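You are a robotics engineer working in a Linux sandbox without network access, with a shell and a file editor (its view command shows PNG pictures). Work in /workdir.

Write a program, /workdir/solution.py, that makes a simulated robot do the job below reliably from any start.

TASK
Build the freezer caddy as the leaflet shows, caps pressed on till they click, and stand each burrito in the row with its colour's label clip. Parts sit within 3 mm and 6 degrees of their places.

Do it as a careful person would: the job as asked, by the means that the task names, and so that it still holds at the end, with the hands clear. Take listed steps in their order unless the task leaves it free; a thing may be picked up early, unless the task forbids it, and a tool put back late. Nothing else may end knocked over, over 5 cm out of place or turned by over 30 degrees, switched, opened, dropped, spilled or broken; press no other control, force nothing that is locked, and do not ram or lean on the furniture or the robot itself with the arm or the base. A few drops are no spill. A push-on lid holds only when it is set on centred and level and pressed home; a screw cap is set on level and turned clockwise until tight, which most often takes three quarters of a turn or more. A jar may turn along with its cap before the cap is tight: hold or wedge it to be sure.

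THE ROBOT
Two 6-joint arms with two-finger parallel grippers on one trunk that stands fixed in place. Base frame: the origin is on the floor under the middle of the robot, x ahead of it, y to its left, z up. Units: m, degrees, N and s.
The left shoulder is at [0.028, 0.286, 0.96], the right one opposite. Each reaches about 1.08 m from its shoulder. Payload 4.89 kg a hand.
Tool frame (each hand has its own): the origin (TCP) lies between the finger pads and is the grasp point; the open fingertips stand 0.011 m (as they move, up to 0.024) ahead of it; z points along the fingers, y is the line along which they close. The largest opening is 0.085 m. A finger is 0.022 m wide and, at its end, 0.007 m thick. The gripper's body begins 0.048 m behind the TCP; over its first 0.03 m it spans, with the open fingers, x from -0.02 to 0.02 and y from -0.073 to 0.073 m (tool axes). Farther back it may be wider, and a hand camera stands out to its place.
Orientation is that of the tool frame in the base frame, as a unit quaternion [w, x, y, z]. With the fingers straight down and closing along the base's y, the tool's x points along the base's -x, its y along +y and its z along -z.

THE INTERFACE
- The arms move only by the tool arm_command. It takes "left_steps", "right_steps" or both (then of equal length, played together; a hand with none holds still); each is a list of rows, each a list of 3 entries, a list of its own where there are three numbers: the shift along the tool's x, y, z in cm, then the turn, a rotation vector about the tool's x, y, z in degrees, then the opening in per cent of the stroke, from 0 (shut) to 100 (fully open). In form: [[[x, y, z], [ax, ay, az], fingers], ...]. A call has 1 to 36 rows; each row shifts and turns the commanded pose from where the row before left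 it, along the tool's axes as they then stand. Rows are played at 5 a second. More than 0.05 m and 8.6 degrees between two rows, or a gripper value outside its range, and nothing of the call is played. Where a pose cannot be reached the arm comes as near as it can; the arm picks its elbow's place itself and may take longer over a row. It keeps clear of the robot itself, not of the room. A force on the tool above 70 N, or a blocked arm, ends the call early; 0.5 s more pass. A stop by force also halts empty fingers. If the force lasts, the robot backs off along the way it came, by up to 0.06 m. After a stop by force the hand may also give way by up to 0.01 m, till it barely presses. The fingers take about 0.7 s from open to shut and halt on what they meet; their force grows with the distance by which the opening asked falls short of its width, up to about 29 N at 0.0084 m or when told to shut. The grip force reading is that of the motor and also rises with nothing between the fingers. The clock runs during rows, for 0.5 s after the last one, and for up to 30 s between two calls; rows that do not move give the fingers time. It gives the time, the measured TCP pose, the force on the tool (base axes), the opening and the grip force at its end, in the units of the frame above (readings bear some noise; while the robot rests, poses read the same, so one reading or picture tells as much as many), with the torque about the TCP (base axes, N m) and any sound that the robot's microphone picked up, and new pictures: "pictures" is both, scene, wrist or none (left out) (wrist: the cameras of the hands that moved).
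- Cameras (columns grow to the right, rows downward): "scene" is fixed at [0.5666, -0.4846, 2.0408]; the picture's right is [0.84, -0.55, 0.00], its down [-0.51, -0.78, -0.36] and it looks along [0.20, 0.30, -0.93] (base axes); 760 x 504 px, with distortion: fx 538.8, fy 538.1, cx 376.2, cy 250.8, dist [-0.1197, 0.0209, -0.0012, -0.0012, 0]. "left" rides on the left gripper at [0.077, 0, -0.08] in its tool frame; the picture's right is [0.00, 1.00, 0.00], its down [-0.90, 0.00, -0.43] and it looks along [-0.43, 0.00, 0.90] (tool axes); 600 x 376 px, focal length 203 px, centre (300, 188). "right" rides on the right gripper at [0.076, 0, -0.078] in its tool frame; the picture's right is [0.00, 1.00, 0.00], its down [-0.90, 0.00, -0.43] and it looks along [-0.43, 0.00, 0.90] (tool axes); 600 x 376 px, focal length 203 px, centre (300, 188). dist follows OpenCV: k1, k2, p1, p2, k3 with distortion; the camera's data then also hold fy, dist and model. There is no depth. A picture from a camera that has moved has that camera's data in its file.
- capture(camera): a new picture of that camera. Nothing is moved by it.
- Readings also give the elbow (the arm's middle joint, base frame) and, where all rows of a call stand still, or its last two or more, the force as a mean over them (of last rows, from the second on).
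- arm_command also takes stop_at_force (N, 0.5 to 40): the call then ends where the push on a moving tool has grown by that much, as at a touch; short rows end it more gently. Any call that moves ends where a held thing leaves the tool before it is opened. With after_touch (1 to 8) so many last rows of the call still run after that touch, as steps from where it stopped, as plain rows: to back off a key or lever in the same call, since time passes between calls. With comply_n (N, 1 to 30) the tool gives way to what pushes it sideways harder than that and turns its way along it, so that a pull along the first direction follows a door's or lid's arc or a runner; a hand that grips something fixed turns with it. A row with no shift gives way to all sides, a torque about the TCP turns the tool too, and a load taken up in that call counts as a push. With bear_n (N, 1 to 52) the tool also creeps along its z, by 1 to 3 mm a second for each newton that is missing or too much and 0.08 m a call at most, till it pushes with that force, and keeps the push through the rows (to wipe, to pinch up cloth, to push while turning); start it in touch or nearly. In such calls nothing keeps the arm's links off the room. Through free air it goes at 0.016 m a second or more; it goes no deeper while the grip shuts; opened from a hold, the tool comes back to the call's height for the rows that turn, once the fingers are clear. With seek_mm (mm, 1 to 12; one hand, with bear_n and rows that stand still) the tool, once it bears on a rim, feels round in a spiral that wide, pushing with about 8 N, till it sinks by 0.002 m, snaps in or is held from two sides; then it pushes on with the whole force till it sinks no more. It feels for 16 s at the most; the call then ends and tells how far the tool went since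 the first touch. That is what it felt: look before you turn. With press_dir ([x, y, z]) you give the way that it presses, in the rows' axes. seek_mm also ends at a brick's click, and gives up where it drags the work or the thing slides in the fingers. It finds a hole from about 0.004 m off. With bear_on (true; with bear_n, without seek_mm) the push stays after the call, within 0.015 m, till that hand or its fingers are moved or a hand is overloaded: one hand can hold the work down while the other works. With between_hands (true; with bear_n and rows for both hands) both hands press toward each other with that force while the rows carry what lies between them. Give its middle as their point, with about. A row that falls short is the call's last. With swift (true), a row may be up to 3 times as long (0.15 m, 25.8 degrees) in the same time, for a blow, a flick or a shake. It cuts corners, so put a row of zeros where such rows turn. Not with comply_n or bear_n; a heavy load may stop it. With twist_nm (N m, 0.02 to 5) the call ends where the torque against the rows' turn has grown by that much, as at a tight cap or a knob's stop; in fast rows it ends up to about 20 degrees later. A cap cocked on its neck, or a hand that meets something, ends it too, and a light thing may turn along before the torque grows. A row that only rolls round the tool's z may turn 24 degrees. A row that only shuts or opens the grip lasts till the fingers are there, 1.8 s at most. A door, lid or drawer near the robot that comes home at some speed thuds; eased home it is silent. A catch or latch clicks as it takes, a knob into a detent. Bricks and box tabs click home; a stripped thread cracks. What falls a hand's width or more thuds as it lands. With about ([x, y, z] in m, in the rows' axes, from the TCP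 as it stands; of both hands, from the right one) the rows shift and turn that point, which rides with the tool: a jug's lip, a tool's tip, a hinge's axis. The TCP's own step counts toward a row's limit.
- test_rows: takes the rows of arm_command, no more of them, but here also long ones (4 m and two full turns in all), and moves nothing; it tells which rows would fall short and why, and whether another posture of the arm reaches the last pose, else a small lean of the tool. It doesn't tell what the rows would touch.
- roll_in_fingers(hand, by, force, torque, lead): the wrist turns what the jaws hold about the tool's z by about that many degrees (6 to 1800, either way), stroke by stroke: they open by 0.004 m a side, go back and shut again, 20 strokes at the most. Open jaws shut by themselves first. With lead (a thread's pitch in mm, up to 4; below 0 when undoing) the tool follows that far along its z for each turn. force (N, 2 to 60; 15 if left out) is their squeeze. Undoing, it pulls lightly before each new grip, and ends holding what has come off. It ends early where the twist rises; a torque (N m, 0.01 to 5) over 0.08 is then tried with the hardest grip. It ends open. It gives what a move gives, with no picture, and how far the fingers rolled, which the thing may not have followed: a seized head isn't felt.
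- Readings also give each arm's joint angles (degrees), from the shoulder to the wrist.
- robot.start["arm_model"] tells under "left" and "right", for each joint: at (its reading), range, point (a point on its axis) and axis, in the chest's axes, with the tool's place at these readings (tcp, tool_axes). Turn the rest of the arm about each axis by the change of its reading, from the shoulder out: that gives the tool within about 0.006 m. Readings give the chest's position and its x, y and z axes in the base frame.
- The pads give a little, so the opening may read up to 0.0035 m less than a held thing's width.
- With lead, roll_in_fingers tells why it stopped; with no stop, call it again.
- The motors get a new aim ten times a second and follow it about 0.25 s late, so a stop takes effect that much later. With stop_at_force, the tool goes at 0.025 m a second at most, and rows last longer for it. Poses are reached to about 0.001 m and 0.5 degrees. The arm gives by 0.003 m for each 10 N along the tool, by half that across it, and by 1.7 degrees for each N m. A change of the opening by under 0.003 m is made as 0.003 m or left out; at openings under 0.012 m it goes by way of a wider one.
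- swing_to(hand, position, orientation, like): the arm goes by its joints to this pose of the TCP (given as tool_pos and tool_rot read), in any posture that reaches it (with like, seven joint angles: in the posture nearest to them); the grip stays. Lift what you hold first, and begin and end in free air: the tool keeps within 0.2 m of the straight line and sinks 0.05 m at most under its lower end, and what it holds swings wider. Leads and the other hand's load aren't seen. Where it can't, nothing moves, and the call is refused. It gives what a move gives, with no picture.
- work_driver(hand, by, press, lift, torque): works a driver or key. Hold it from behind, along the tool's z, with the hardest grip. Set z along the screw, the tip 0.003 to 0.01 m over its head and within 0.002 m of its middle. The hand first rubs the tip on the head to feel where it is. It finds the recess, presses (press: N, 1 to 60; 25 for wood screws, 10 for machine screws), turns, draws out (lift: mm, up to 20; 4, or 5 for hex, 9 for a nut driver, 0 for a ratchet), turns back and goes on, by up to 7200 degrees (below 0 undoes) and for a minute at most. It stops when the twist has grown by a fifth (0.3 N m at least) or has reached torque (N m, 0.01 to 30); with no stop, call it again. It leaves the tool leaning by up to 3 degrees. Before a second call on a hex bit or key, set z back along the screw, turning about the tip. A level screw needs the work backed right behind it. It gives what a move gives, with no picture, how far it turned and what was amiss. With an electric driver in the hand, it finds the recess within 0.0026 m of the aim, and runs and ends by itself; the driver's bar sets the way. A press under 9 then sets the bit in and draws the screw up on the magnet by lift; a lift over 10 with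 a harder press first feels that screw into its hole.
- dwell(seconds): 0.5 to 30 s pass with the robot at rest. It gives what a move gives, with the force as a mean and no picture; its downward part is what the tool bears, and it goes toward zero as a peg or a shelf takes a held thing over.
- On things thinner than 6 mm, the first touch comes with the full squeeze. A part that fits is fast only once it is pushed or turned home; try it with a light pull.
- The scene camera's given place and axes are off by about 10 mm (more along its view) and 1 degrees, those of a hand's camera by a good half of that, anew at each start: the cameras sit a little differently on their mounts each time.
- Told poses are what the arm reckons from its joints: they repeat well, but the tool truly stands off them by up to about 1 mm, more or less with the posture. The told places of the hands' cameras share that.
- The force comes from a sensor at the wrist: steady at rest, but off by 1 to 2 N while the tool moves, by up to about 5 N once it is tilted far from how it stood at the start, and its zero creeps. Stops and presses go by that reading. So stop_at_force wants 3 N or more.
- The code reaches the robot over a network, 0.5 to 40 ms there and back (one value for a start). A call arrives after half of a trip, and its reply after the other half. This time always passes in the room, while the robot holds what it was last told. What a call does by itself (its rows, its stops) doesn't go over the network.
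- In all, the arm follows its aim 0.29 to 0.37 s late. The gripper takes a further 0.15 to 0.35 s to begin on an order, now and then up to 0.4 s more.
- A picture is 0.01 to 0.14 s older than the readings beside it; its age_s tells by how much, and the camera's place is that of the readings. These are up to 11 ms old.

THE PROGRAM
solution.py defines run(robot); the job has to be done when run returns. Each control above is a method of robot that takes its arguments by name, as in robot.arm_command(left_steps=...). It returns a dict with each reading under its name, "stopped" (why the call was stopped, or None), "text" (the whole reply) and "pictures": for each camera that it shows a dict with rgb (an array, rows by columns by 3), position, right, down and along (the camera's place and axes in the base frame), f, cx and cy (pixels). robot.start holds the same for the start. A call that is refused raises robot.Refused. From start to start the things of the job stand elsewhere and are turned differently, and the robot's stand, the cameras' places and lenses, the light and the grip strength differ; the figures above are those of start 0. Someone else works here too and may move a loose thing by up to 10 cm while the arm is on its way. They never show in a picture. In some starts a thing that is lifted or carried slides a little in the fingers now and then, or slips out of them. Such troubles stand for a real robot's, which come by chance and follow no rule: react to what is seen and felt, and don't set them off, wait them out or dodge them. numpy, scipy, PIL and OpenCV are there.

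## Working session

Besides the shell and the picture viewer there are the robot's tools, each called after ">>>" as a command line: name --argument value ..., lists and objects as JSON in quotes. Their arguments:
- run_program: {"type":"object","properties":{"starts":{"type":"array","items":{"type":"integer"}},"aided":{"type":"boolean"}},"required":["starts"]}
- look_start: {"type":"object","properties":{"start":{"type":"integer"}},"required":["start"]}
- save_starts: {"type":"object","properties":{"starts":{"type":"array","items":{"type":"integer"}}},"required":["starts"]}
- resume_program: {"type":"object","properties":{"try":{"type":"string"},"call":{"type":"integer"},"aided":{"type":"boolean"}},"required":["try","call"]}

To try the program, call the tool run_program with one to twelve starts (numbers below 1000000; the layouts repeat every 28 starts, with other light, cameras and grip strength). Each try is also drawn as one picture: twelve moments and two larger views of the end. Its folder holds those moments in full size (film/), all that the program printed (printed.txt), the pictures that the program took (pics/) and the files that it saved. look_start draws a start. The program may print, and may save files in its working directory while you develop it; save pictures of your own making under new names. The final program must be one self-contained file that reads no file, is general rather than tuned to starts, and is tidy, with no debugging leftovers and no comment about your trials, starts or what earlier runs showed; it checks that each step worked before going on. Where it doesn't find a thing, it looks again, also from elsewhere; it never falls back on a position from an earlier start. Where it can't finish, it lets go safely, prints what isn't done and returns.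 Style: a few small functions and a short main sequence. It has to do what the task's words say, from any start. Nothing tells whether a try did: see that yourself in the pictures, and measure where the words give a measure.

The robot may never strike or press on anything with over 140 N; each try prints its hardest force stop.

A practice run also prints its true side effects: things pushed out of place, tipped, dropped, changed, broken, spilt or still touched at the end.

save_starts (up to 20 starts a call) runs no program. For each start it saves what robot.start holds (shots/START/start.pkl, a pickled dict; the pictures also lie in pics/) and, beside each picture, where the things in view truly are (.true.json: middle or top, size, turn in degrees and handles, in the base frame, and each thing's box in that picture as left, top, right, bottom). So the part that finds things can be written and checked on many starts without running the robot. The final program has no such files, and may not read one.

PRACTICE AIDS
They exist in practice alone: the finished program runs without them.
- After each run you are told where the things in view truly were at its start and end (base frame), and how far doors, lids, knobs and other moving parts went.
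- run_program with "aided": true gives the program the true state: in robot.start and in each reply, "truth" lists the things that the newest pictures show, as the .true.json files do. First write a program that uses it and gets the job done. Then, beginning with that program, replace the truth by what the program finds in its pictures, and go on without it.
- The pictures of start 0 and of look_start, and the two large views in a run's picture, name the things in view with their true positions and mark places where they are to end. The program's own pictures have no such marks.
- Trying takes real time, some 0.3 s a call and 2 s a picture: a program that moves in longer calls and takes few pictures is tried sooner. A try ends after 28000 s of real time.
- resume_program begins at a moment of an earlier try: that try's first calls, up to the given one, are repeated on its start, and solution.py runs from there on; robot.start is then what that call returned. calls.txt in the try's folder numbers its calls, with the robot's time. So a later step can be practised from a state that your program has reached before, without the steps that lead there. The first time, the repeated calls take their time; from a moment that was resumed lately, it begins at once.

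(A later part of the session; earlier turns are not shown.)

```bash
cd /workdir; cat src/d_*.py src/e_*.py
```

```text
# ---------------------------------------------------------------- seeing

CELL, GRID, GRID_CORNER = 3, (440, 190), shift(-660, -225)  # the cells in which the counter is searched


def every(*tests):
    return np.clip(np.min(tests, axis=0), 0, 1)


def surround(image):
    return np.maximum(cv2.medianBlur(np.clip(image * 100, 0, 255).astype("u1"), 121) / np.float32(100), 0.85)


def band(light, r, b):
    return every((-b - 0.06) / 0.07, (0.14 - abs(r)) / 0.06, (light - 0.55) / 0.2)


LIKENESS = {
    "grey": lambda light, r, b: every((b - r) / 0.14, (0.42 - b + r) / 0.1, (1 - light) / 0.15),
    "black": lambda light, r, b: every((0.75 - light) / 0.3, (0.25 - abs(b)) / 0.1, (0.25 - abs(r)) / 0.1),
    "blue": lambda light, r, b: every((b - r - 0.2) / 0.2, b / 0.1),
    "white": lambda light, r, b: every((light + b - r - surround(light + b - r)) / 0.3, (0.35 - abs(b - r)) / 0.1, (b + 0.15) / 0.1),
    "paper": lambda light, r, b: every((light - 0.3) / 0.3),
    "pale": lambda light, r, b: every((light - 0.35) / 0.2, (0.35 - abs(b - r)) / 0.1, (b + 0.2) / 0.1, (r + 0.15) / 0.1),
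    "wood": lambda light, r, b: every((-b - 0.08) / 0.12, r / 0.1, (0.55 - r) / 0.1),
    "red": lambda light, r, b: every((r - 0.1) / 0.15, (b + r / 4 + 0.15) / 0.1) + band(light, r, b),
    "green": lambda light, r, b: every((-r - 0.08) / 0.12, (-b - 0.03) / 0.1) + band(light, r, b),
}
ALIKE, IN_SHADE = {"black": "grey"}, {"white": "pale"}
CONTRAST = {
    "grey": lambda light, r, b: -2 * light,
    "black": lambda light, r, b: -light,
    "blue": lambda light, r, b: 2 * (b - r),
    "white": lambda light, r, b: 2 * (light + np.minimum(b - r, 0.75 - 2 * (b - r))),
    "paper": lambda light, r, b: -8 * r,
    "wood": lambda light, r, b: 2 * (r - b),
    "red": lambda light, r, b: 2 * np.minimum(r, 0.5),
    "green": lambda light, r, b: 2 * np.minimum(-r, 0.4),
}


def sample(image, pixels):
    pixels = pixels.astype("f4")
    return cv2.remap(image, pixels[..., 0], pixels[..., 1], cv2.INTER_LINEAR, borderMode=cv2.BORDER_REPLICATE)


class View(Frame):
    """A picture from a hand camera; its pose is that of the tool."""

    def __init__(self, arm, picture, robot_parts):
        super().__init__(arm.pose)
        self.mount = arm.mount
        self.focal, self.centre = picture["f"], np.array([picture["cx"], picture["cy"]]) - 0.5
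        self.robot_parts = robot_parts + [Thing(fingers(round(arm.gap)), STILL, self)]
        rgb = picture["rgb"].astype("f4")
        self.size = np.array(rgb.shape[1::-1])
        if arm.cast is None:
            arm.cast = np.median(rgb[60:200, 150:450], axis=(0, 1))
        light = rgb @ np.float32([0.299, 0.587, 0.114])
        self.light = light / np.percentile(light[:200], 70)
        red, green, blue = cv2.split(cv2.GaussianBlur(rgb, (0, 0), 0.7) / arm.cast)
        level = (red + green + blue) / 3 + 0.03
        self.redness, self.blueness = (red - green) / level, (blue - green) / level
        self.sharpness = level / cv2.GaussianBlur(level, (0, 0), 2.5)

    @lru_cache(40)
    def likeness(self, colour):
        """From 0 to 1 for each pixel; the counter's own colour is the neutral one."""
        return np.minimum(LIKENESS[colour](self.light, self.redness, self.blueness), 1)

    @lru_cache(40)
    def channel(self, colour):
        """A picture in which things of this colour stand out brightly."""
        return CONTRAST[colour](self.light, self.redness * self.sharpness, self.blueness * self.sharpness)

    @property
    def camera(self):
        return self.pose @ self.mount.local

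    def project(self, pose, points):
        seen = placed(inv(self.camera) @ pose, points)
        return seen[..., :2] / np.maximum(seen[..., 2:], 5) * self.focal + self.centre

    def cover(self, things):
        """The pixels that these things cover."""
        mask = np.zeros(self.light.shape, "u1")
        for thing in things:
            for piece in thing.shape.pieces:
                if placed(inv(self.camera) @ thing.pose, piece)[:, 2].min() > 0:
                    cv2.fillConvexPoly(mask, cv2.convexHull(self.project(thing.pose, piece).round().astype("i4")), 1)
        return mask

    def depths(self, thing, pixels):
        """How far along the view each piece of a thing lies at these pixels."""
        camera = inv(thing.pose) @ self.camera
        rays = np.c_[(pixels - self.centre) / self.focal, np.ones(len(pixels))]
        return thing.shape.entry(camera[:3, 3], rays @ camera[:3, :3].T)

    def outline(self, thing, others):
        """Points of a thing that show on its outline, and the outline's normals in the picture."""
        points, normals, owners = [np.zeros((0, 3))], [np.zeros((0, 2))], [np.zeros(0, int)]
        to_camera = inv(self.camera) @ thing.pose
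        for index, piece in enumerate(thing.shape.exact):
            if placed(to_camera, piece)[:, 2].min() < 15:
                continue
            pixels = self.project(thing.pose, piece)
            hull = cv2.convexHull(pixels.astype("f4"), returnPoints=False)[:, 0]
            hull = np.r_[hull, hull[0]]
            sides = np.diff(pixels[hull], axis=0)
            run = np.r_[0, np.cumsum(norm(sides, axis=1))]
            place = np.interp(np.arange(1, run[-1], max(2.5, run[-1] / 160)), run, np.arange(len(run)))
            side, share = place.astype(int), place[:, None] % 1
            points.append(piece[hull[side]] * (1 - share) + piece[hull[side + 1]] * share)
            normals.append(sides[side, ::-1] * [1, -1] / np.diff(run)[side, None])
            owners.append(np.full(len(side), index))
        points, normals, owners = np.vstack(points), np.vstack(normals), np.concatenate(owners)
        pixels, depth = self.project(thing.pose, points), placed(to_camera, points)[:, 2]
        own = self.depths(thing, pixels + 2 * normals)
        own[np.arange(len(own)), owners] = np.inf
        shown = np.isinf(own.min(1)) & (abs(pixels - self.size / 2) < self.size / 2 - 6).all(1)
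        for other in others + self.robot_parts:
            if other is not thing and shown.any():
                behind = np.inf if other.shape.colour == thing.shape.colour else depth[shown] - 1
                inner, outer = (self.depths(other, (pixels + out * normals)[shown]).min(1) for out in (-2, 2.5))
                shown[shown] = (inner >= depth[shown] - 1) & (outer >= behind)
        return points[shown], normals[shown]

    def edges(self, thing, others, reach):
        """Outline points and normals, where the picture shows their edge, and whether it does."""
        points, normals = self.outline(thing, others)
        pixels = self.project(thing.pose, points)
        if not len(points):
            return points, normals, pixels, np.zeros(0, bool)
        grain = np.clip(0.8 * self.focal / placed(inv(self.camera) @ thing.pose, points)[:, 2:], 1, 2.5)
        normals, along = normals * grain, np.arange(-reach - 1, reach + 1.1, 0.25)
        lines = pixels[:, None] + along[:, None] * normals[:, None]
        colour = thing.shape.colour
        image = self.channel(colour)
        profile = sum(sample(image, lines + (aside * normals[:, ::-1] * [1, -1])[:, None]) for aside in (-1, 0, 1)) / 3
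        fall = profile[:, :-6] - profile[:, 6:]
        if colour == "white":
            fall = np.maximum(fall, -fall / 2)
        best = fall[:, 1:-1].argmax(1) + 1
        before, peak, after = (fall[np.arange(len(best)), best + i] for i in (-1, 0, 1))
        place = along[best + 3] + np.clip((after - before) / np.maximum(2 * peak - before - after, 1e-6) / 8, -.2, .2)
        seen = pixels + place[:, None] * normals
        like = sample(self.likeness(IN_SHADE.get(colour, colour)), (seen - 1.5 * normals)[None])[0]
        return points, normals / grain ** 2, seen, (peak > 0.12) & (peak >= np.maximum(before, after)) & (like > 0.25)


def trust(normals, seen):
    """The weights of edge points. Those on one line err together, so a long edge counts little more than a short one."""
    normals = normals / norm(normals, axis=1, keepdims=True)
    in_line = (normals @ normals.T > 0.95) & (abs(normals @ seen.T - (normals * seen).sum(1)[:, None]) < 3)
    return 1 / (0.25 + 0.12 * in_line.sum(1))


def fit(sights, others, loose, reaches=(5, 3, 2, 1.5)):
    """Adjust the loose frames until the things' outlines lie on the pictures' edges.

    loose maps each frame to how far its six numbers may be off.
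    Returns for each frame the share of the outline that matches, of it and of what it carries."""
    start = [frame.local for frame in loose]
    spread = np.concatenate(list(loose.values()))
    steps = np.diag(spread)[spread > 0]
    state = np.zeros(len(steps))

    def misses(state):
        for frame, local, amounts in zip(loose, start, (state @ steps).reshape(-1, 6)):
            frame.local = turned(local, nudge(amounts))
        return np.concatenate([((view.project(thing.pose, points) - seen) * normals).sum(1)
                               for view, thing, points, normals, seen, _ in edges])

    sights = list(sights)
    for reach in reaches:
        edges = [(view, thing, *view.edges(thing, others, reach)) for view, thing in sights]
        found = np.concatenate([edge[-1] for edge in edges])
        weights = np.concatenate([trust(normals, view.project(thing.pose, points)) for view, thing, points, normals, *_ in edges])
        miss = misses(state)
        slopes = np.column_stack([misses(state + 0.01 * axis) - miss for axis in np.eye(len(state))]) / 0.01
        change = np.zeros(len(state))
        for _ in range(8):
            weighted = slopes.T * weights * found / (1 + ((miss + slopes @ change) * 3 / reach) ** 2)
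            change = -np.linalg.solve(weighted @ slopes + np.eye(len(state)), weighted @ miss + state)
        state += change
        miss = misses(state)
    good = weights * found * (abs(miss) < 1.2)
    owners = np.array([thing if thing in loose else thing.holder for _, thing, points, *_ in edges for _ in points])
    return {frame: good[owners == frame].sum() / max(weights[owners == frame].sum(), 12) for frame in loose}


def occupancy(views, colour, known, corner, levels):
    """How well the views agree that each cell of a grid has this colour, where no known thing explains it."""
    votes = np.zeros((levels, *GRID[::-1], 2), "f4")
    for view in views:
        like = view.likeness(colour)
        same = [thing for thing in known if thing.shape.colour in (colour, "paper", ALIKE.get(colour))] + view.robot_parts
        weight = np.maximum(like, 1 - view.cover(known)) * (1 - cv2.dilate(view.cover(same), np.ones((7, 7))))
        ballot = cv2.merge([like * weight, weight])
        lens = np.array([[view.focal, 0, view.centre[0]], [0, view.focal, view.centre[1]], [0, 0, 1]])
        to_picture = lens @ (inv(view.camera) @ corner)[:3] * [CELL, CELL, CELL, 1]
        for level, layer in enumerate(votes):
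            plane = np.c_[to_picture[:, :2], to_picture[:, 2:] @ [level, 1]]
            layer += cv2.warpPerspective(ballot, plane, GRID, flags=cv2.INTER_LINEAR | cv2.WARP_INVERSE_MAP)
    return (votes[..., 0] / (votes[..., 1] + 0.2)) ** 2


def probes(shape, rest, lowest=-np.inf, highest=np.inf):
    """Points in and beside a shape, with weights that count for and against it."""
    corners = placed(rest, shape.corners)
    low, high = np.maximum(corners.min(0) - 10, [-999, -999, lowest]), np.minimum(corners.max(0) + 10, [999, 999, highest])
    points = np.random.default_rng(0).uniform(low, high, (9000, 3))
    distance = shape.distance(placed(inv(rest), points))
    inside, around = points[distance < 0][:200], points[(distance > 4) & (distance < 10)][:200]
    return np.r_[inside, around], np.r_[np.full(len(inside), 1 / len(inside)), np.full(len(around), -0.6 / len(around))]


def guesses(views, shape, known, site):
    """For each way in which a shape can rest, where on the counter it fits the colours best."""
    corner = site @ GRID_CORNER
    volume = occupancy(views, shape.colour, known, corner, 23)
    for rest in shape.rests[:2]:
        points, weights = probes(shape, rest, 0, 66)
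        inside = points[weights > 0]
        layer = volume[(inside[:12, 2] / CELL).astype(int)].mean(0)
        blur = inside[:, :2].std(0).min() / CELL + 0.3
        promise = cv2.GaussianBlur(layer, (0, 0), blur) - cv2.GaussianBlur(layer, (0, 0), 3 * blur)
        rows, columns = np.unravel_index(np.argsort(-promise, axis=None)[:1200], promise.shape)
        found = []
        for yaw in np.arange(-90, 90, 250 / shape.radius):
            x, y, z = (placed(turn(z=yaw), points) / CELL).round().astype(int).T
            cells = (z * GRID[1] + y + rows[:, None]) * GRID[0] + x + columns[:, None]
            scores = volume.take(cells, mode="clip") @ weights
            found.append((scores.max(), columns[scores.argmax()], rows[scores.argmax()], yaw))
        _, column, row, yaw = max(found)
        yield corner @ shift(column * CELL, row * CELL) @ turn(z=yaw) @ rest


def tumbles(views, shape, known, site):
    """Poses of any kind in which a shape fits the colours well, found by trial from where its colour gathers."""
    corner, random = site @ GRID_CORNER, np.random.default_rng(len(views))
    volume = np.pad(occupancy(views, shape.colour, known, corner, 55), 1).T
    points, weights = probes(shape, STILL)
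    promise = gaussian_filter(volume, min(shape.radius / 12, 4))
    peaks = np.argwhere((promise == maximum_filter(promise, 13)) & (promise > promise.max() / 4))
    peaks = sorted(peaks, key=lambda cell: -promise[tuple(cell)])[:4]
    found = []
    for cell in peaks * 5:
        best = np.r_[(cell - 1) * CELL, 0, 0, 0]
        for size in [1.5] + list(np.geomspace(0.6, 0.03, 11)):
            tries = best + random.normal(size=(400 if size > 1 else 100, 6)) * size * np.repeat([shape.radius / 5 + 3, 1], 3)
            turns = Rotation.from_rotvec(tries[:, 3:]).as_matrix()
            cells = ((turns @ points.T + tries[:, :3, None]) / CELL + 1.5).astype(int)
            scores = volume[tuple(np.clip(cells[:, i], 0, volume.shape[i] - 1) for i in range(3))] @ weights
            best = tries[scores.argmax()]
        found.append((scores.max(), corner @ shift(*best[:3]) @ turn(*np.degrees(best[3:]))))
    return [pose for _, pose in sorted(found, key=lambda pair: -pair[0])[:12]]


# ---------------------------------------------------------------- planning

# pose is the part's, turned to suit the grasp; the empty hand comes from or goes to away, the full one to above
Hold = namedtuple("Hold", "cost arm grasp pose tool away above")


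def total_cost(holds):
    return sum(hold.cost for hold in holds)


def headroom(shape, pose, obstacles, margin):
    """How far a part has to rise from this pose to be clear of everything."""
    return next((lift for lift in range(10, 150, 5)
                 if clearance([Thing(shape, shift(z=lift) @ pose)], obstacles) >= margin), 150)


def room(arm, tool, gap, obstacles):
    """The arm's clearance in a pose; its larger parts are known less exactly than the fingers."""
    hand, *links = arm.body(arm.posture(tool), gap)
    return min(clearance([hand], obstacles), clearance(links, obstacles) - 5)


def stances(shape, pose, arm, grasp, lift, drops=(0,), skews=(0,), steep=True):
    """The ways in which an arm reaches a part with one grasp, the easiest first."""
    found = []
    for level in (pose @ twin @ grasp.pose for twin in shape.twins):
        if level[2, 2] > -0.1 or steep and (level[2, 2] > -0.45 or abs(level[2, 1]) > max(0.2, shape.rounding / 36)):
            continue
        for drop, skew in product(drops, skews):
            tool = shift(z=drop) @ turned(level @ shift(z=15), turn(z=skew)) @ shift(z=-15)
            above = shift(z=lift - drop) @ tool
            away = next(filter(arm.reaches, (tool @ shift(z=-back) for back in (80, 60, 40))), None)
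            if away is not None and arm.reaches(above) and arm.reaches(tool):
                found.append(Hold(grasp.cost + arm.strain(tool) + drop + 2 * abs(skew), arm,
                                  grasp._replace(opening=min(grasp.opening + abs(skew), OPEN)),
                                  tool @ inv(grasp.pose), tool, away, above))
    return sorted(found, key=lambda hold: hold.cost)


def roomy(holds, obstacles):
    """The best of these holds among those that touch nothing on the way in and out."""
    best = None
    for hold in holds:
        if best and hold.cost >= best.cost:
            break
        poses = [(hold.tool @ nudge(offset(hold.tool, hold.away) * i / 3), hold.grasp.opening) for i in range(4)]
        poses += [(shift(z=lift) @ hold.tool, hold.grasp.width)
                  for lift in np.linspace(hold.grasp.graze, (hold.above - hold.tool)[2, 3], 3)]
        least = 40
        for tool, gap in poses:
            least = min(least, room(hold.arm, tool, gap, obstacles)) if least > 1 else least
        cost = hold.cost + 3 * max(5 - least, 0)
        if least > 1 and (not best or cost < best.cost):
            best = hold._replace(cost=cost)
    return best


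def pickups(part, arms, obstacles, skews=(0,)):
    """For each arm and grasp, the holds in which it reaches a part. A part in hand has just the one."""
    arm = part.holder
    if arm:
        return [(arm.grasp, [Hold(0, arm, arm.grasp, part.pose, arm.pose, arm.pose, arm.pose)])]
    lift = headroom(part.shape, part.pose, obstacles, 5)
    skews, steep = ((0,), False) if part.askew else (skews, True)
    return [(grasp, stances(part.shape, part.pose, arm, grasp, lift, skews=skews, steep=steep))
            for arm, grasp in product(arms, part.shape.grasps)]


def direct(shape, takes, goal, obstacles, drops=(0,)):
    """The best two holds with one grasp: one of the takes, and one for leaving the part at goal."""
    hover = headroom(shape, goal, obstacles, 15)
    choices = [(holds, stances(shape, goal, holds[0].arm, grasp, hover, drops)) for grasp, holds in takes if holds]
    best, least = None, np.inf
    for takes, leaves in sorted(filter(all, choices), key=lambda pair: pair[0][0].cost + pair[1][0].cost):
        if takes[0].cost + leaves[0].cost >= least:
            break
        take = roomy(takes, obstacles)
        leave = take and roomy(leaves, obstacles)
        if leave and take.cost + leave.cost < least:
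            best, least = (take, leave), take.cost + leave.cost
    return best


def meeting(shape, grasps, places, obstacles):
    """The easiest holds in which two hands share a part in the air, with these grasps, at one of these places."""
    across = sum(arm.side * placed(grasp.pose, np.array([0, 0, -200])) for arm, grasp in grasps.items())
    along = sum(grasp.pose[:3, 2] for grasp in grasps.values()) + 0.01
    facing = turn(*Rotation.align_vectors([[0, 1, 0], [0, 0, -1]], [across, along])[0].as_rotvec(degrees=True))
    pairs = []
    for place, pitch, yaw in product(places, (0, -25, 25, -50), (0, 20, -20)):
        pose = shift(*place) @ turn(z=yaw) @ turn(y=pitch) @ facing
        holds = [Hold(arm.strain(pose @ grasp.pose) + place[2] / 4, arm, grasp, pose, pose @ grasp.pose,
                      pose @ grasp.pose @ shift(z=-70), pose @ grasp.pose) for arm, grasp in grasps.items()]
        if all(hold.arm.reaches(tool) for hold in holds for tool in (hold.tool, hold.away)):
            pairs.append(holds)
    for holds in sorted(pairs, key=total_cost)[:40]:
        first, second = (hold.arm.body(hold.arm.posture(hold.tool), hold.grasp.opening) for hold in holds)
        if (clearance(first + second + [Thing(shape, holds[0].pose)], obstacles) > 20
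                and min(clearance(first[1:], second), clearance(second[1:], first)) > 15):
            return holds


def relay(shape, takes, goal, arms, places, obstacles):
    """Holds for taking a part, giving it and receiving it in a grasp that suits its goal."""
    hover = headroom(shape, goal, obstacles, 15)
    takes = filter(None, (roomy(holds, obstacles) for _, holds in takes))
    leaves = filter(None, (roomy(stances(shape, goal, arm, grasp, hover, shape.drops), obstacles)
                           for arm, grasp in product(arms, shape.grasps)))
    pairs = [pair for pair in product(takes, leaves) if pair[0].arm is not pair[1].arm]
    hand = lambda grasp, twin: [Thing(piece, twin @ grasp.pose) for piece in (fingers(grasp.opening), FITTINGS, PALM)]
    apart = ((take, leave, twin) for take, leave in sorted(pairs, key=total_cost)
             for twin in shape.twins if clearance(hand(take.grasp, STILL), hand(leave.grasp, twin)) > 8)
    for take, leave, twin in islice(apart, 40):
        holds = meeting(shape, {take.arm: take.grasp, leave.arm: leave.grasp._replace(pose=twin @ leave.grasp.pose)},
                        places, obstacles)
        if holds:
            return take, holds[0], holds[1]._replace(grasp=leave.grasp)


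def slides(part, site, obstacles):
    """Shifts along the counter that bring a part out into the open, the handiest first. A round one keeps from rolling."""
    tight = min(clearance([part], obstacles), 2) - 1
    ways = [site[:3, :2] @ way for way in product(range(-280, 281, 40), range(-120, 121, 20))]
    if part.shape.rounding and abs(part.pose[2, 2]) < 0.5:
        ways = [part.pose[:3, 2] * [length, length, 0] for length in range(-240, 250, 40) if length]

    def moved(way):
        return Thing(part.shape, shift(*way) @ part.pose)

    for way in sorted(ways, key=lambda way: (norm(way) + way[0]) / 10 - clearance([moved(way)], obstacles)):
        on_counter = placed(inv(site) @ moved(way).pose, part.shape.corners)[:, 1].min() > -180
        if on_counter and way.any() and clearance([moved(way * share) for share in np.linspace(0, 1, 20)], obstacles) > tight:
            yield way


def presses(part, arms, obstacles):
    """Arms, and their poses with the shut fingertips just over a part, that leave room all round; the easiest first."""
    up = part.pose[2, :3]
    top = shift(*part.pose[:3, 3]) @ shift(z=106 - part.shape.entry(100 * up, -up[None]).min())
    tools = [top @ pointing(heading, tilt) @ turn(z=spin) @ shift(z=-fingertip(0))
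             for heading, tilt, spin in product(range(-90, 91, 30), (0, 15, 30, 45), range(0, 360, 45))]
    return sorted(((arm, tool) for arm, tool in product(arms, tools) if passes(arm, [tool], obstacles)),
                  key=lambda press: press[0].strain(press[1]))


def passes(arm, tools, obstacles):
    """Whether an arm with shut fingers can come down to all these poses."""
    tools = [shift(z=lift) @ tool for tool, lift in product(tools, (0, 40))]
    return all(map(arm.reaches, tools)) and all(room(arm, tool, 0, obstacles) > 3 for tool in tools)


def haul(part, site, arms, obstacles):
    """An arm, its pose and a shift with which it can drag a part to where that can be grasped."""
    choices = presses(part, arms, obstacles)[:60]
    for way in islice(slides(part, site, obstacles[1:]), 30):
        takes = pickups(Thing(part.shape, shift(*way) @ part.pose), arms, obstacles)
        for arm, tool in choices * any(roomy(holds, obstacles) for _, holds in takes):
            if passes(arm, [shift(*way * share) @ tool for share in np.linspace(1, 0.1, 8)], obstacles):
                return arm, tool, way
```

```bash
cd /workdir; cat src/f_*.py src/g_*.py
```

```text
# ---------------------------------------------------------------- the bench

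class Bench:
    """The two arms and what is known of the things on the counter."""

    def __init__(self, robot):
        self.robot, self.arms = robot, [Arm(robot, "left"), Arm(robot, "right")]
        self.things = [Thing(TOP, shift(z=COUNTER))]
        self.site = shift(800, 0, COUNTER) @ turn(z=-90)  # the middle of the work, with y toward the wall
        self.base = None

    def other(self, arm):
        return self.arms[arm is self.arms[0]]

    def held_by(self, holder):
        return [thing for thing in self.things if thing.holder is holder]

    def loose(self, shape):
        return [thing for thing in self.held_by(None) if thing.shape is shape]

    def loads(self):
        return [thing for thing in self.things if thing.holder in self.arms]

    def built(self):
        """The rigid parts that are in the caddy."""
        return [part for part in self.held_by(self.base) if part.shape.rounding < 10]

    def filled(self, goal):
        return any(part.holder and norm((part.local - goal)[:3, 3]) < 20 for part in self.held_by(self.base))

    def free_slots(self):
        """Where a panel could stand in a rack."""
        slots = [rack.pose @ shift(0, y, 38) for rack in self.loose(RACK) for y in SLOTS]
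        return [slot for slot in slots if all(norm((thing.pose - slot)[:3, 3]) > 20 for thing in self.things)]

    def without(self, *things):
        return [thing for thing in self.things if thing not in things]

    def margin(self, arm, tool, more=()):
        """The clearance of an arm, and of what it holds, from all else."""
        other, load = self.other(arm), self.held_by(arm)
        movers = arm.body(arm.posture(tool), arm.gap) + [Thing(part.shape, tool @ part.local) for part in load]
        return clearance(movers, [*self.without(*load), *other.body(other.posture(other.pose), other.gap), *more])

    def travel(self, arm, goal):
        """Go by the first route whose clearance grows well from that at its two ends."""
        if within(arm.pose, goal, 2, 1):
            return
        ends = [(pose[:3, 3], self.margin(arm, pose)) for pose in (arm.pose, goal)]
        for care in (0.6, 0.4, 0.2):
            def free(pose):
                wanted = [min(margin, care * margin) - 1 + care * norm(pose[:3, 3] - end) / 2.4 for end, margin in ends]
                return self.margin(arm, pose) >= min(40 * care, *wanted)
            for poses in self.routes(arm, goal, free):
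                if all(map(free, poses)):
                    return arm.move(poses)
        raise Trouble(f"no free way for the {arm.name} arm")

    def routes(self, arm, goal, free):
        """Routes to try. A load is kept low over the counter where that can be done."""
        if self.held_by(arm):
            for track in self.tracks(arm.pose[:2, 3], goal[:2, 3], self.held_by(arm)[0].shape):
                yield from arm.skim(track, goal, free)
        start, end = arm.posture(arm.pose), arm.posture(goal)
        yield arm.arc([start, end])
        for height, middle in (1070, []), (1150, []), (1250, []), (1250, [arm.posture(arm.home)]):
            yield arm.arc([start, arm.raised(start, height), *middle, arm.raised(end, height), end])

    def tracks(self, start, end, load):
        """Ways over the counter, straight or by the caddy's corners; first those on which a fall would do least harm."""
        def cost(track):
            points = np.vstack([np.linspace(a, b, int(norm(b - a) / 5) + 1) for a, b in zip(track, track[1:])])
            x, y, _ = placed(inv(self.base.pose), np.c_[points, points[:, 0] * 0]).T
            over, behind = (abs(x) < 90) & (abs(y) < 62), (abs(x) < 120) & (y > 62)
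            return len(points) + 3 * over.sum() * (load.radius < 40) + behind.sum()
        corners = [placed(self.base.pose, np.array([125 * x, 90 * y, 0]))[:2] for x, y in CORNERS]
        detours = [[], *zip(corners), *product(corners, corners)]
        return sorted(([start, *detour, end] for detour in detours), key=cost)[:2] + [[start, end]]

    def stand_by(self, arm):
        """Move an arm out of the way; with a load it stays over the counter."""
        waiting = arm.looking(placed(self.site, np.array([-arm.side * 420, -100, 0])), DOWN, 350)
        self.travel(arm, waiting if self.held_by(arm) else arm.home)

    def look(self, arm):
        other = self.other(arm)
        return View(arm, self.robot.capture(camera=arm.name)["pictures"][arm.name],
                    other.body(other.posture(other.pose), other.gap))

    def tour(self, arm, stops, centre=(0, 0, 0)):
        """Pictures of places (outward, back and up from a centre in the site's frame) from a side, a tilt and a distance."""
        self.stand_by(self.other(arm))
        views = []
        for x, y, z, side, tilt, distance in stops:
            pose = arm.looking(placed(self.site, np.add([-arm.side * x, y, z], centre)),
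                               self.site @ pointing(90 - arm.side * side, tilt), distance)
            if arm.reaches(pose) and self.margin(arm, pose) > 25:
                self.travel(arm, pose)
                views.append(self.look(arm))
        return views


# ---------------------------------------------------------------- finding things

FIRST_LOOKS = [(100, 0, 0, 0, 25, 430), (200, 0, 0, 30, 15, 450), (0, -80, 0, 15, 10, 450)]
AROUND_BASE = [(0, 0, 30, 0, 10, 270), (0, 0, 30, 80, 15, 280), (0, 0, 30, -60, 20, 280), (0, 0, 30, 45, 55, 280)]
OVER_COUNTER = [(200, -60, 0, 0, 5, 380), (420, 20, 0, 0, 15, 400), (260, 110, 0, 0, 25, 360)]
CLOSE_UP = [(0, 0, 0, 0, 15, 210), (0, 0, 0, 80, 35, 210), (0, 0, 0, -50, 35, 210)]
MATCH, TRACE = 0.35, 0.2  # the shares of its outline that a thing must show to be located, and to be there at all


def refit(views, thing, others, reaches=(6, 4, 3, 2)):
    """Fit a thing that lies about or is held; returns how well it matches."""
    play = [4, 0.5, 4, 1, 4, 0.5] if thing.holder else [4, 4, 3, 3, 3, 3] if thing.askew else [5, 5, 0, 0, 0, 4]
    others = others + [Thing(RACK_LOAD, STILL, thing)] * (thing.shape is RACK)
    return fit(product(views, [thing]), others, {thing: play}, reaches)[thing]


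def calibrate(base, arm, views):
    """Fit the bare base together with the place of the arm's camera."""
    loose = {base: [10, 10, 2, 0, 0, 4], arm.mount: [6, 6, 10, 1, 1, 1]}
    fit(product(views, [base]), [], loose, (14, 14, 12, 8, 5, 3))
    sights = [(view, thing) for view in views for thing in (base, view.robot_parts[-1])]
    return fit(sights, [], loose, (5, 3, 2, 1.5, 1.5))[base]


def find_base(bench):
    """Find the base and the leaflet, and calibrate the cameras on the way. Returns the pictures."""
    views = {arm: [] for arm in bench.arms}
    for stop in FIRST_LOOKS:
        for arm in bench.arms:
            views[arm] += bench.tour(arm, [stop])
        seen = sum(views.values(), [])
        base = Thing(BASE, next(guesses(seen, BASE, [], bench.site)))
        if refit(seen, base, [], (12, 8, 5)) > 0.1:
            break
    bench.base, bench.site = base, base.pose
    leaflet = Thing(LEAFLET, bench.site @ shift(0, 171) @ turn(x=-30))
    bench.things += [base, leaflet, Thing(LEAFLET_FOOT, turn(x=30), leaflet)]
    for arm in reversed(bench.arms):
        views[arm] += bench.tour(arm, AROUND_BASE)
        match = calibrate(base, arm, views[arm])
        print("cal", arm.name, round(match, 2), offset(arm.told_mount, arm.mount.local).round(1), offset(bench.site, bench.base.pose).round(1))  #DBG
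        if match < MATCH:
            raise Trouble("the caddy's base was not found")
    return [view for arm in bench.arms for view in views[arm][:-1]]


def right_way_up(views, part):
    """The pose of a part, turned so that its marks are where the pictures show them, and in doubt upright."""
    shape = part.shape

    def evidence(view, pose):
        eye = (inv(pose) @ view.camera)[:3, 3]
        pale, *beside = sample(view.channel(shape.colour), view.project(pose, shape.marks)).T
        contrast = np.clip(np.min(beside, axis=0) - pale, -0.1, 0.5).mean() - 0.04
        return contrast * max(eye @ shape.face / norm(eye) - 0.3, 0) * (200 / norm(eye)) ** 2

    def support(pose):
        return pose[2, 2] / 10 + sum(evidence(view, pose @ twin) for view, twin in product(views, HALF_TURN))

    return max(part.pose, part.pose @ turn(y=180), key=support)


def candidates(bench, views, shape):
    """Poses worth trying for a shape: by its colour, and in or on the racks."""
    poses = list(guesses(views, shape, bench.things, bench.site))
    if shape is RACK:
        return [poses[0] @ shift(y=y) for y in range(-24, 41, 8)]
    if shape in PANELS:
        return poses + bench.free_slots()
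    return poses + [shift(z=8) @ pose for pose in poses if clearance([Thing(shape, pose)], bench.loose(RACK)) < 6]


def search(bench, views, shape, anyhow, doubted):
    """Look for one more thing of this shape. After trouble it may lie anyhow, or have fallen into its place."""
    poses = candidates(bench, views, shape) + [thing.pose for thing in doubted if thing.shape is shape]
    matches = {thing: refit(views, thing, bench.things) - thing.askew / 10 for thing in (Thing(shape, pose) for pose in poses)}
    if anyhow and shape is not RACK:
        for thing in (Thing(shape, pose) for pose in tumbles(views, shape, bench.things, bench.site)):
            matches[thing] = refit(views, thing, bench.things, (12, 8, 6, 4, 3, 2)) - 0.1
        for part in (Thing(shape, goal, bench.base) for kind, goal in STEPS if kind is shape and not bench.filled(goal)):
            matches[part] = fit(product(views, [part]), bench.things, {part: [1, 1, 0.5, 1, 1, 1]})[part]
    solid = [thing for thing in bench.things if thing.shape is not RACK]
    best = max(matches, key=lambda thing: matches[thing] - (not thing.holder and clearance([thing], solid) < -6))
    if matches[best] > MATCH and (best.holder or clearance([best], solid) >= -6):
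        if shape is not RACK and len(shape.marks) and (anyhow or best.pose[2, 2] < 0.5) and not best.holder:
            best.local = right_way_up(views, best)
        bench.things.append(best)
    print("  found" if best in bench.things else "  NOT found", "again" * anyhow, shape.name, np.sort(list(matches.values()))[::-1][:4], "askew" * int(best.askew), describe(bench, best))  #DBG


def update(bench, views, anyhow=False, doubted=()):
    """Check what is known against the pictures and search them for what is missing; returns what is newly found."""
    doubted = [*doubted, *(thing for thing in bench.held_by(None)
                           if thing.shape in SEARCH_ORDER and refit(views, thing, bench.things) < MATCH + 0.1)]
    for thing in doubted: print("  doubted", thing.shape.name, describe(bench, thing))  #DBG
    bench.things = bench.without(*doubted)
    known = len(bench.things)
    for shape in dict.fromkeys(SEARCH_ORDER):
        for _ in range(SEARCH_ORDER.count(shape) - sum(thing.shape is shape for thing in bench.things)):
            search(bench, views, shape, anyhow, doubted)
    return bench.things[known:]


def reconsider(bench, views, thing, match, starts, play):
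    """Fit a thing afresh from each start. It is moved, and that is told, only if it then matches clearly better."""
    sights = list(product(views, [thing] + bench.built() * (thing is bench.base)))
    results = [(match + 0.08, thing.local)]
    for thing.local in starts:
        results.append((fit(sights, bench.things, {thing: play}, (12, 8, 5, 3, 2, 1.5))[thing], thing.local))
    best, thing.local = max(results, key=lambda result: result[0])
    return best > match + 0.08


def relocate(bench, views):
    """Find the caddy again, in case it has been moved."""
    base = bench.base
    match = fit(product(views, [base, *bench.built()]), bench.things, {base: [1.5, 1.5, 0.7, 0, 0, 0.7]})[base]
    guess = next(guesses(views, BASE, bench.without(base, *bench.held_by(base)), bench.site))
    reconsider(bench, views, base, match, [base.local, guess], [6, 6, 0, 0, 0, 3])
    print("  caddy", round(match, 2), offset(base.local, guess).round(1), offset(bench.site, base.pose).round(1))  #DBG


def look_round(bench, stops, side=0, centre=(0, 0, 0)):
    """Pictures from both hands, taken from a little to the side if asked."""
    stops = [(x, y, z, heading + side, tilt, distance) for x, y, z, heading, tilt, distance in stops]
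    return [view for arm in bench.arms for view in bench.tour(arm, stops, centre)]
```

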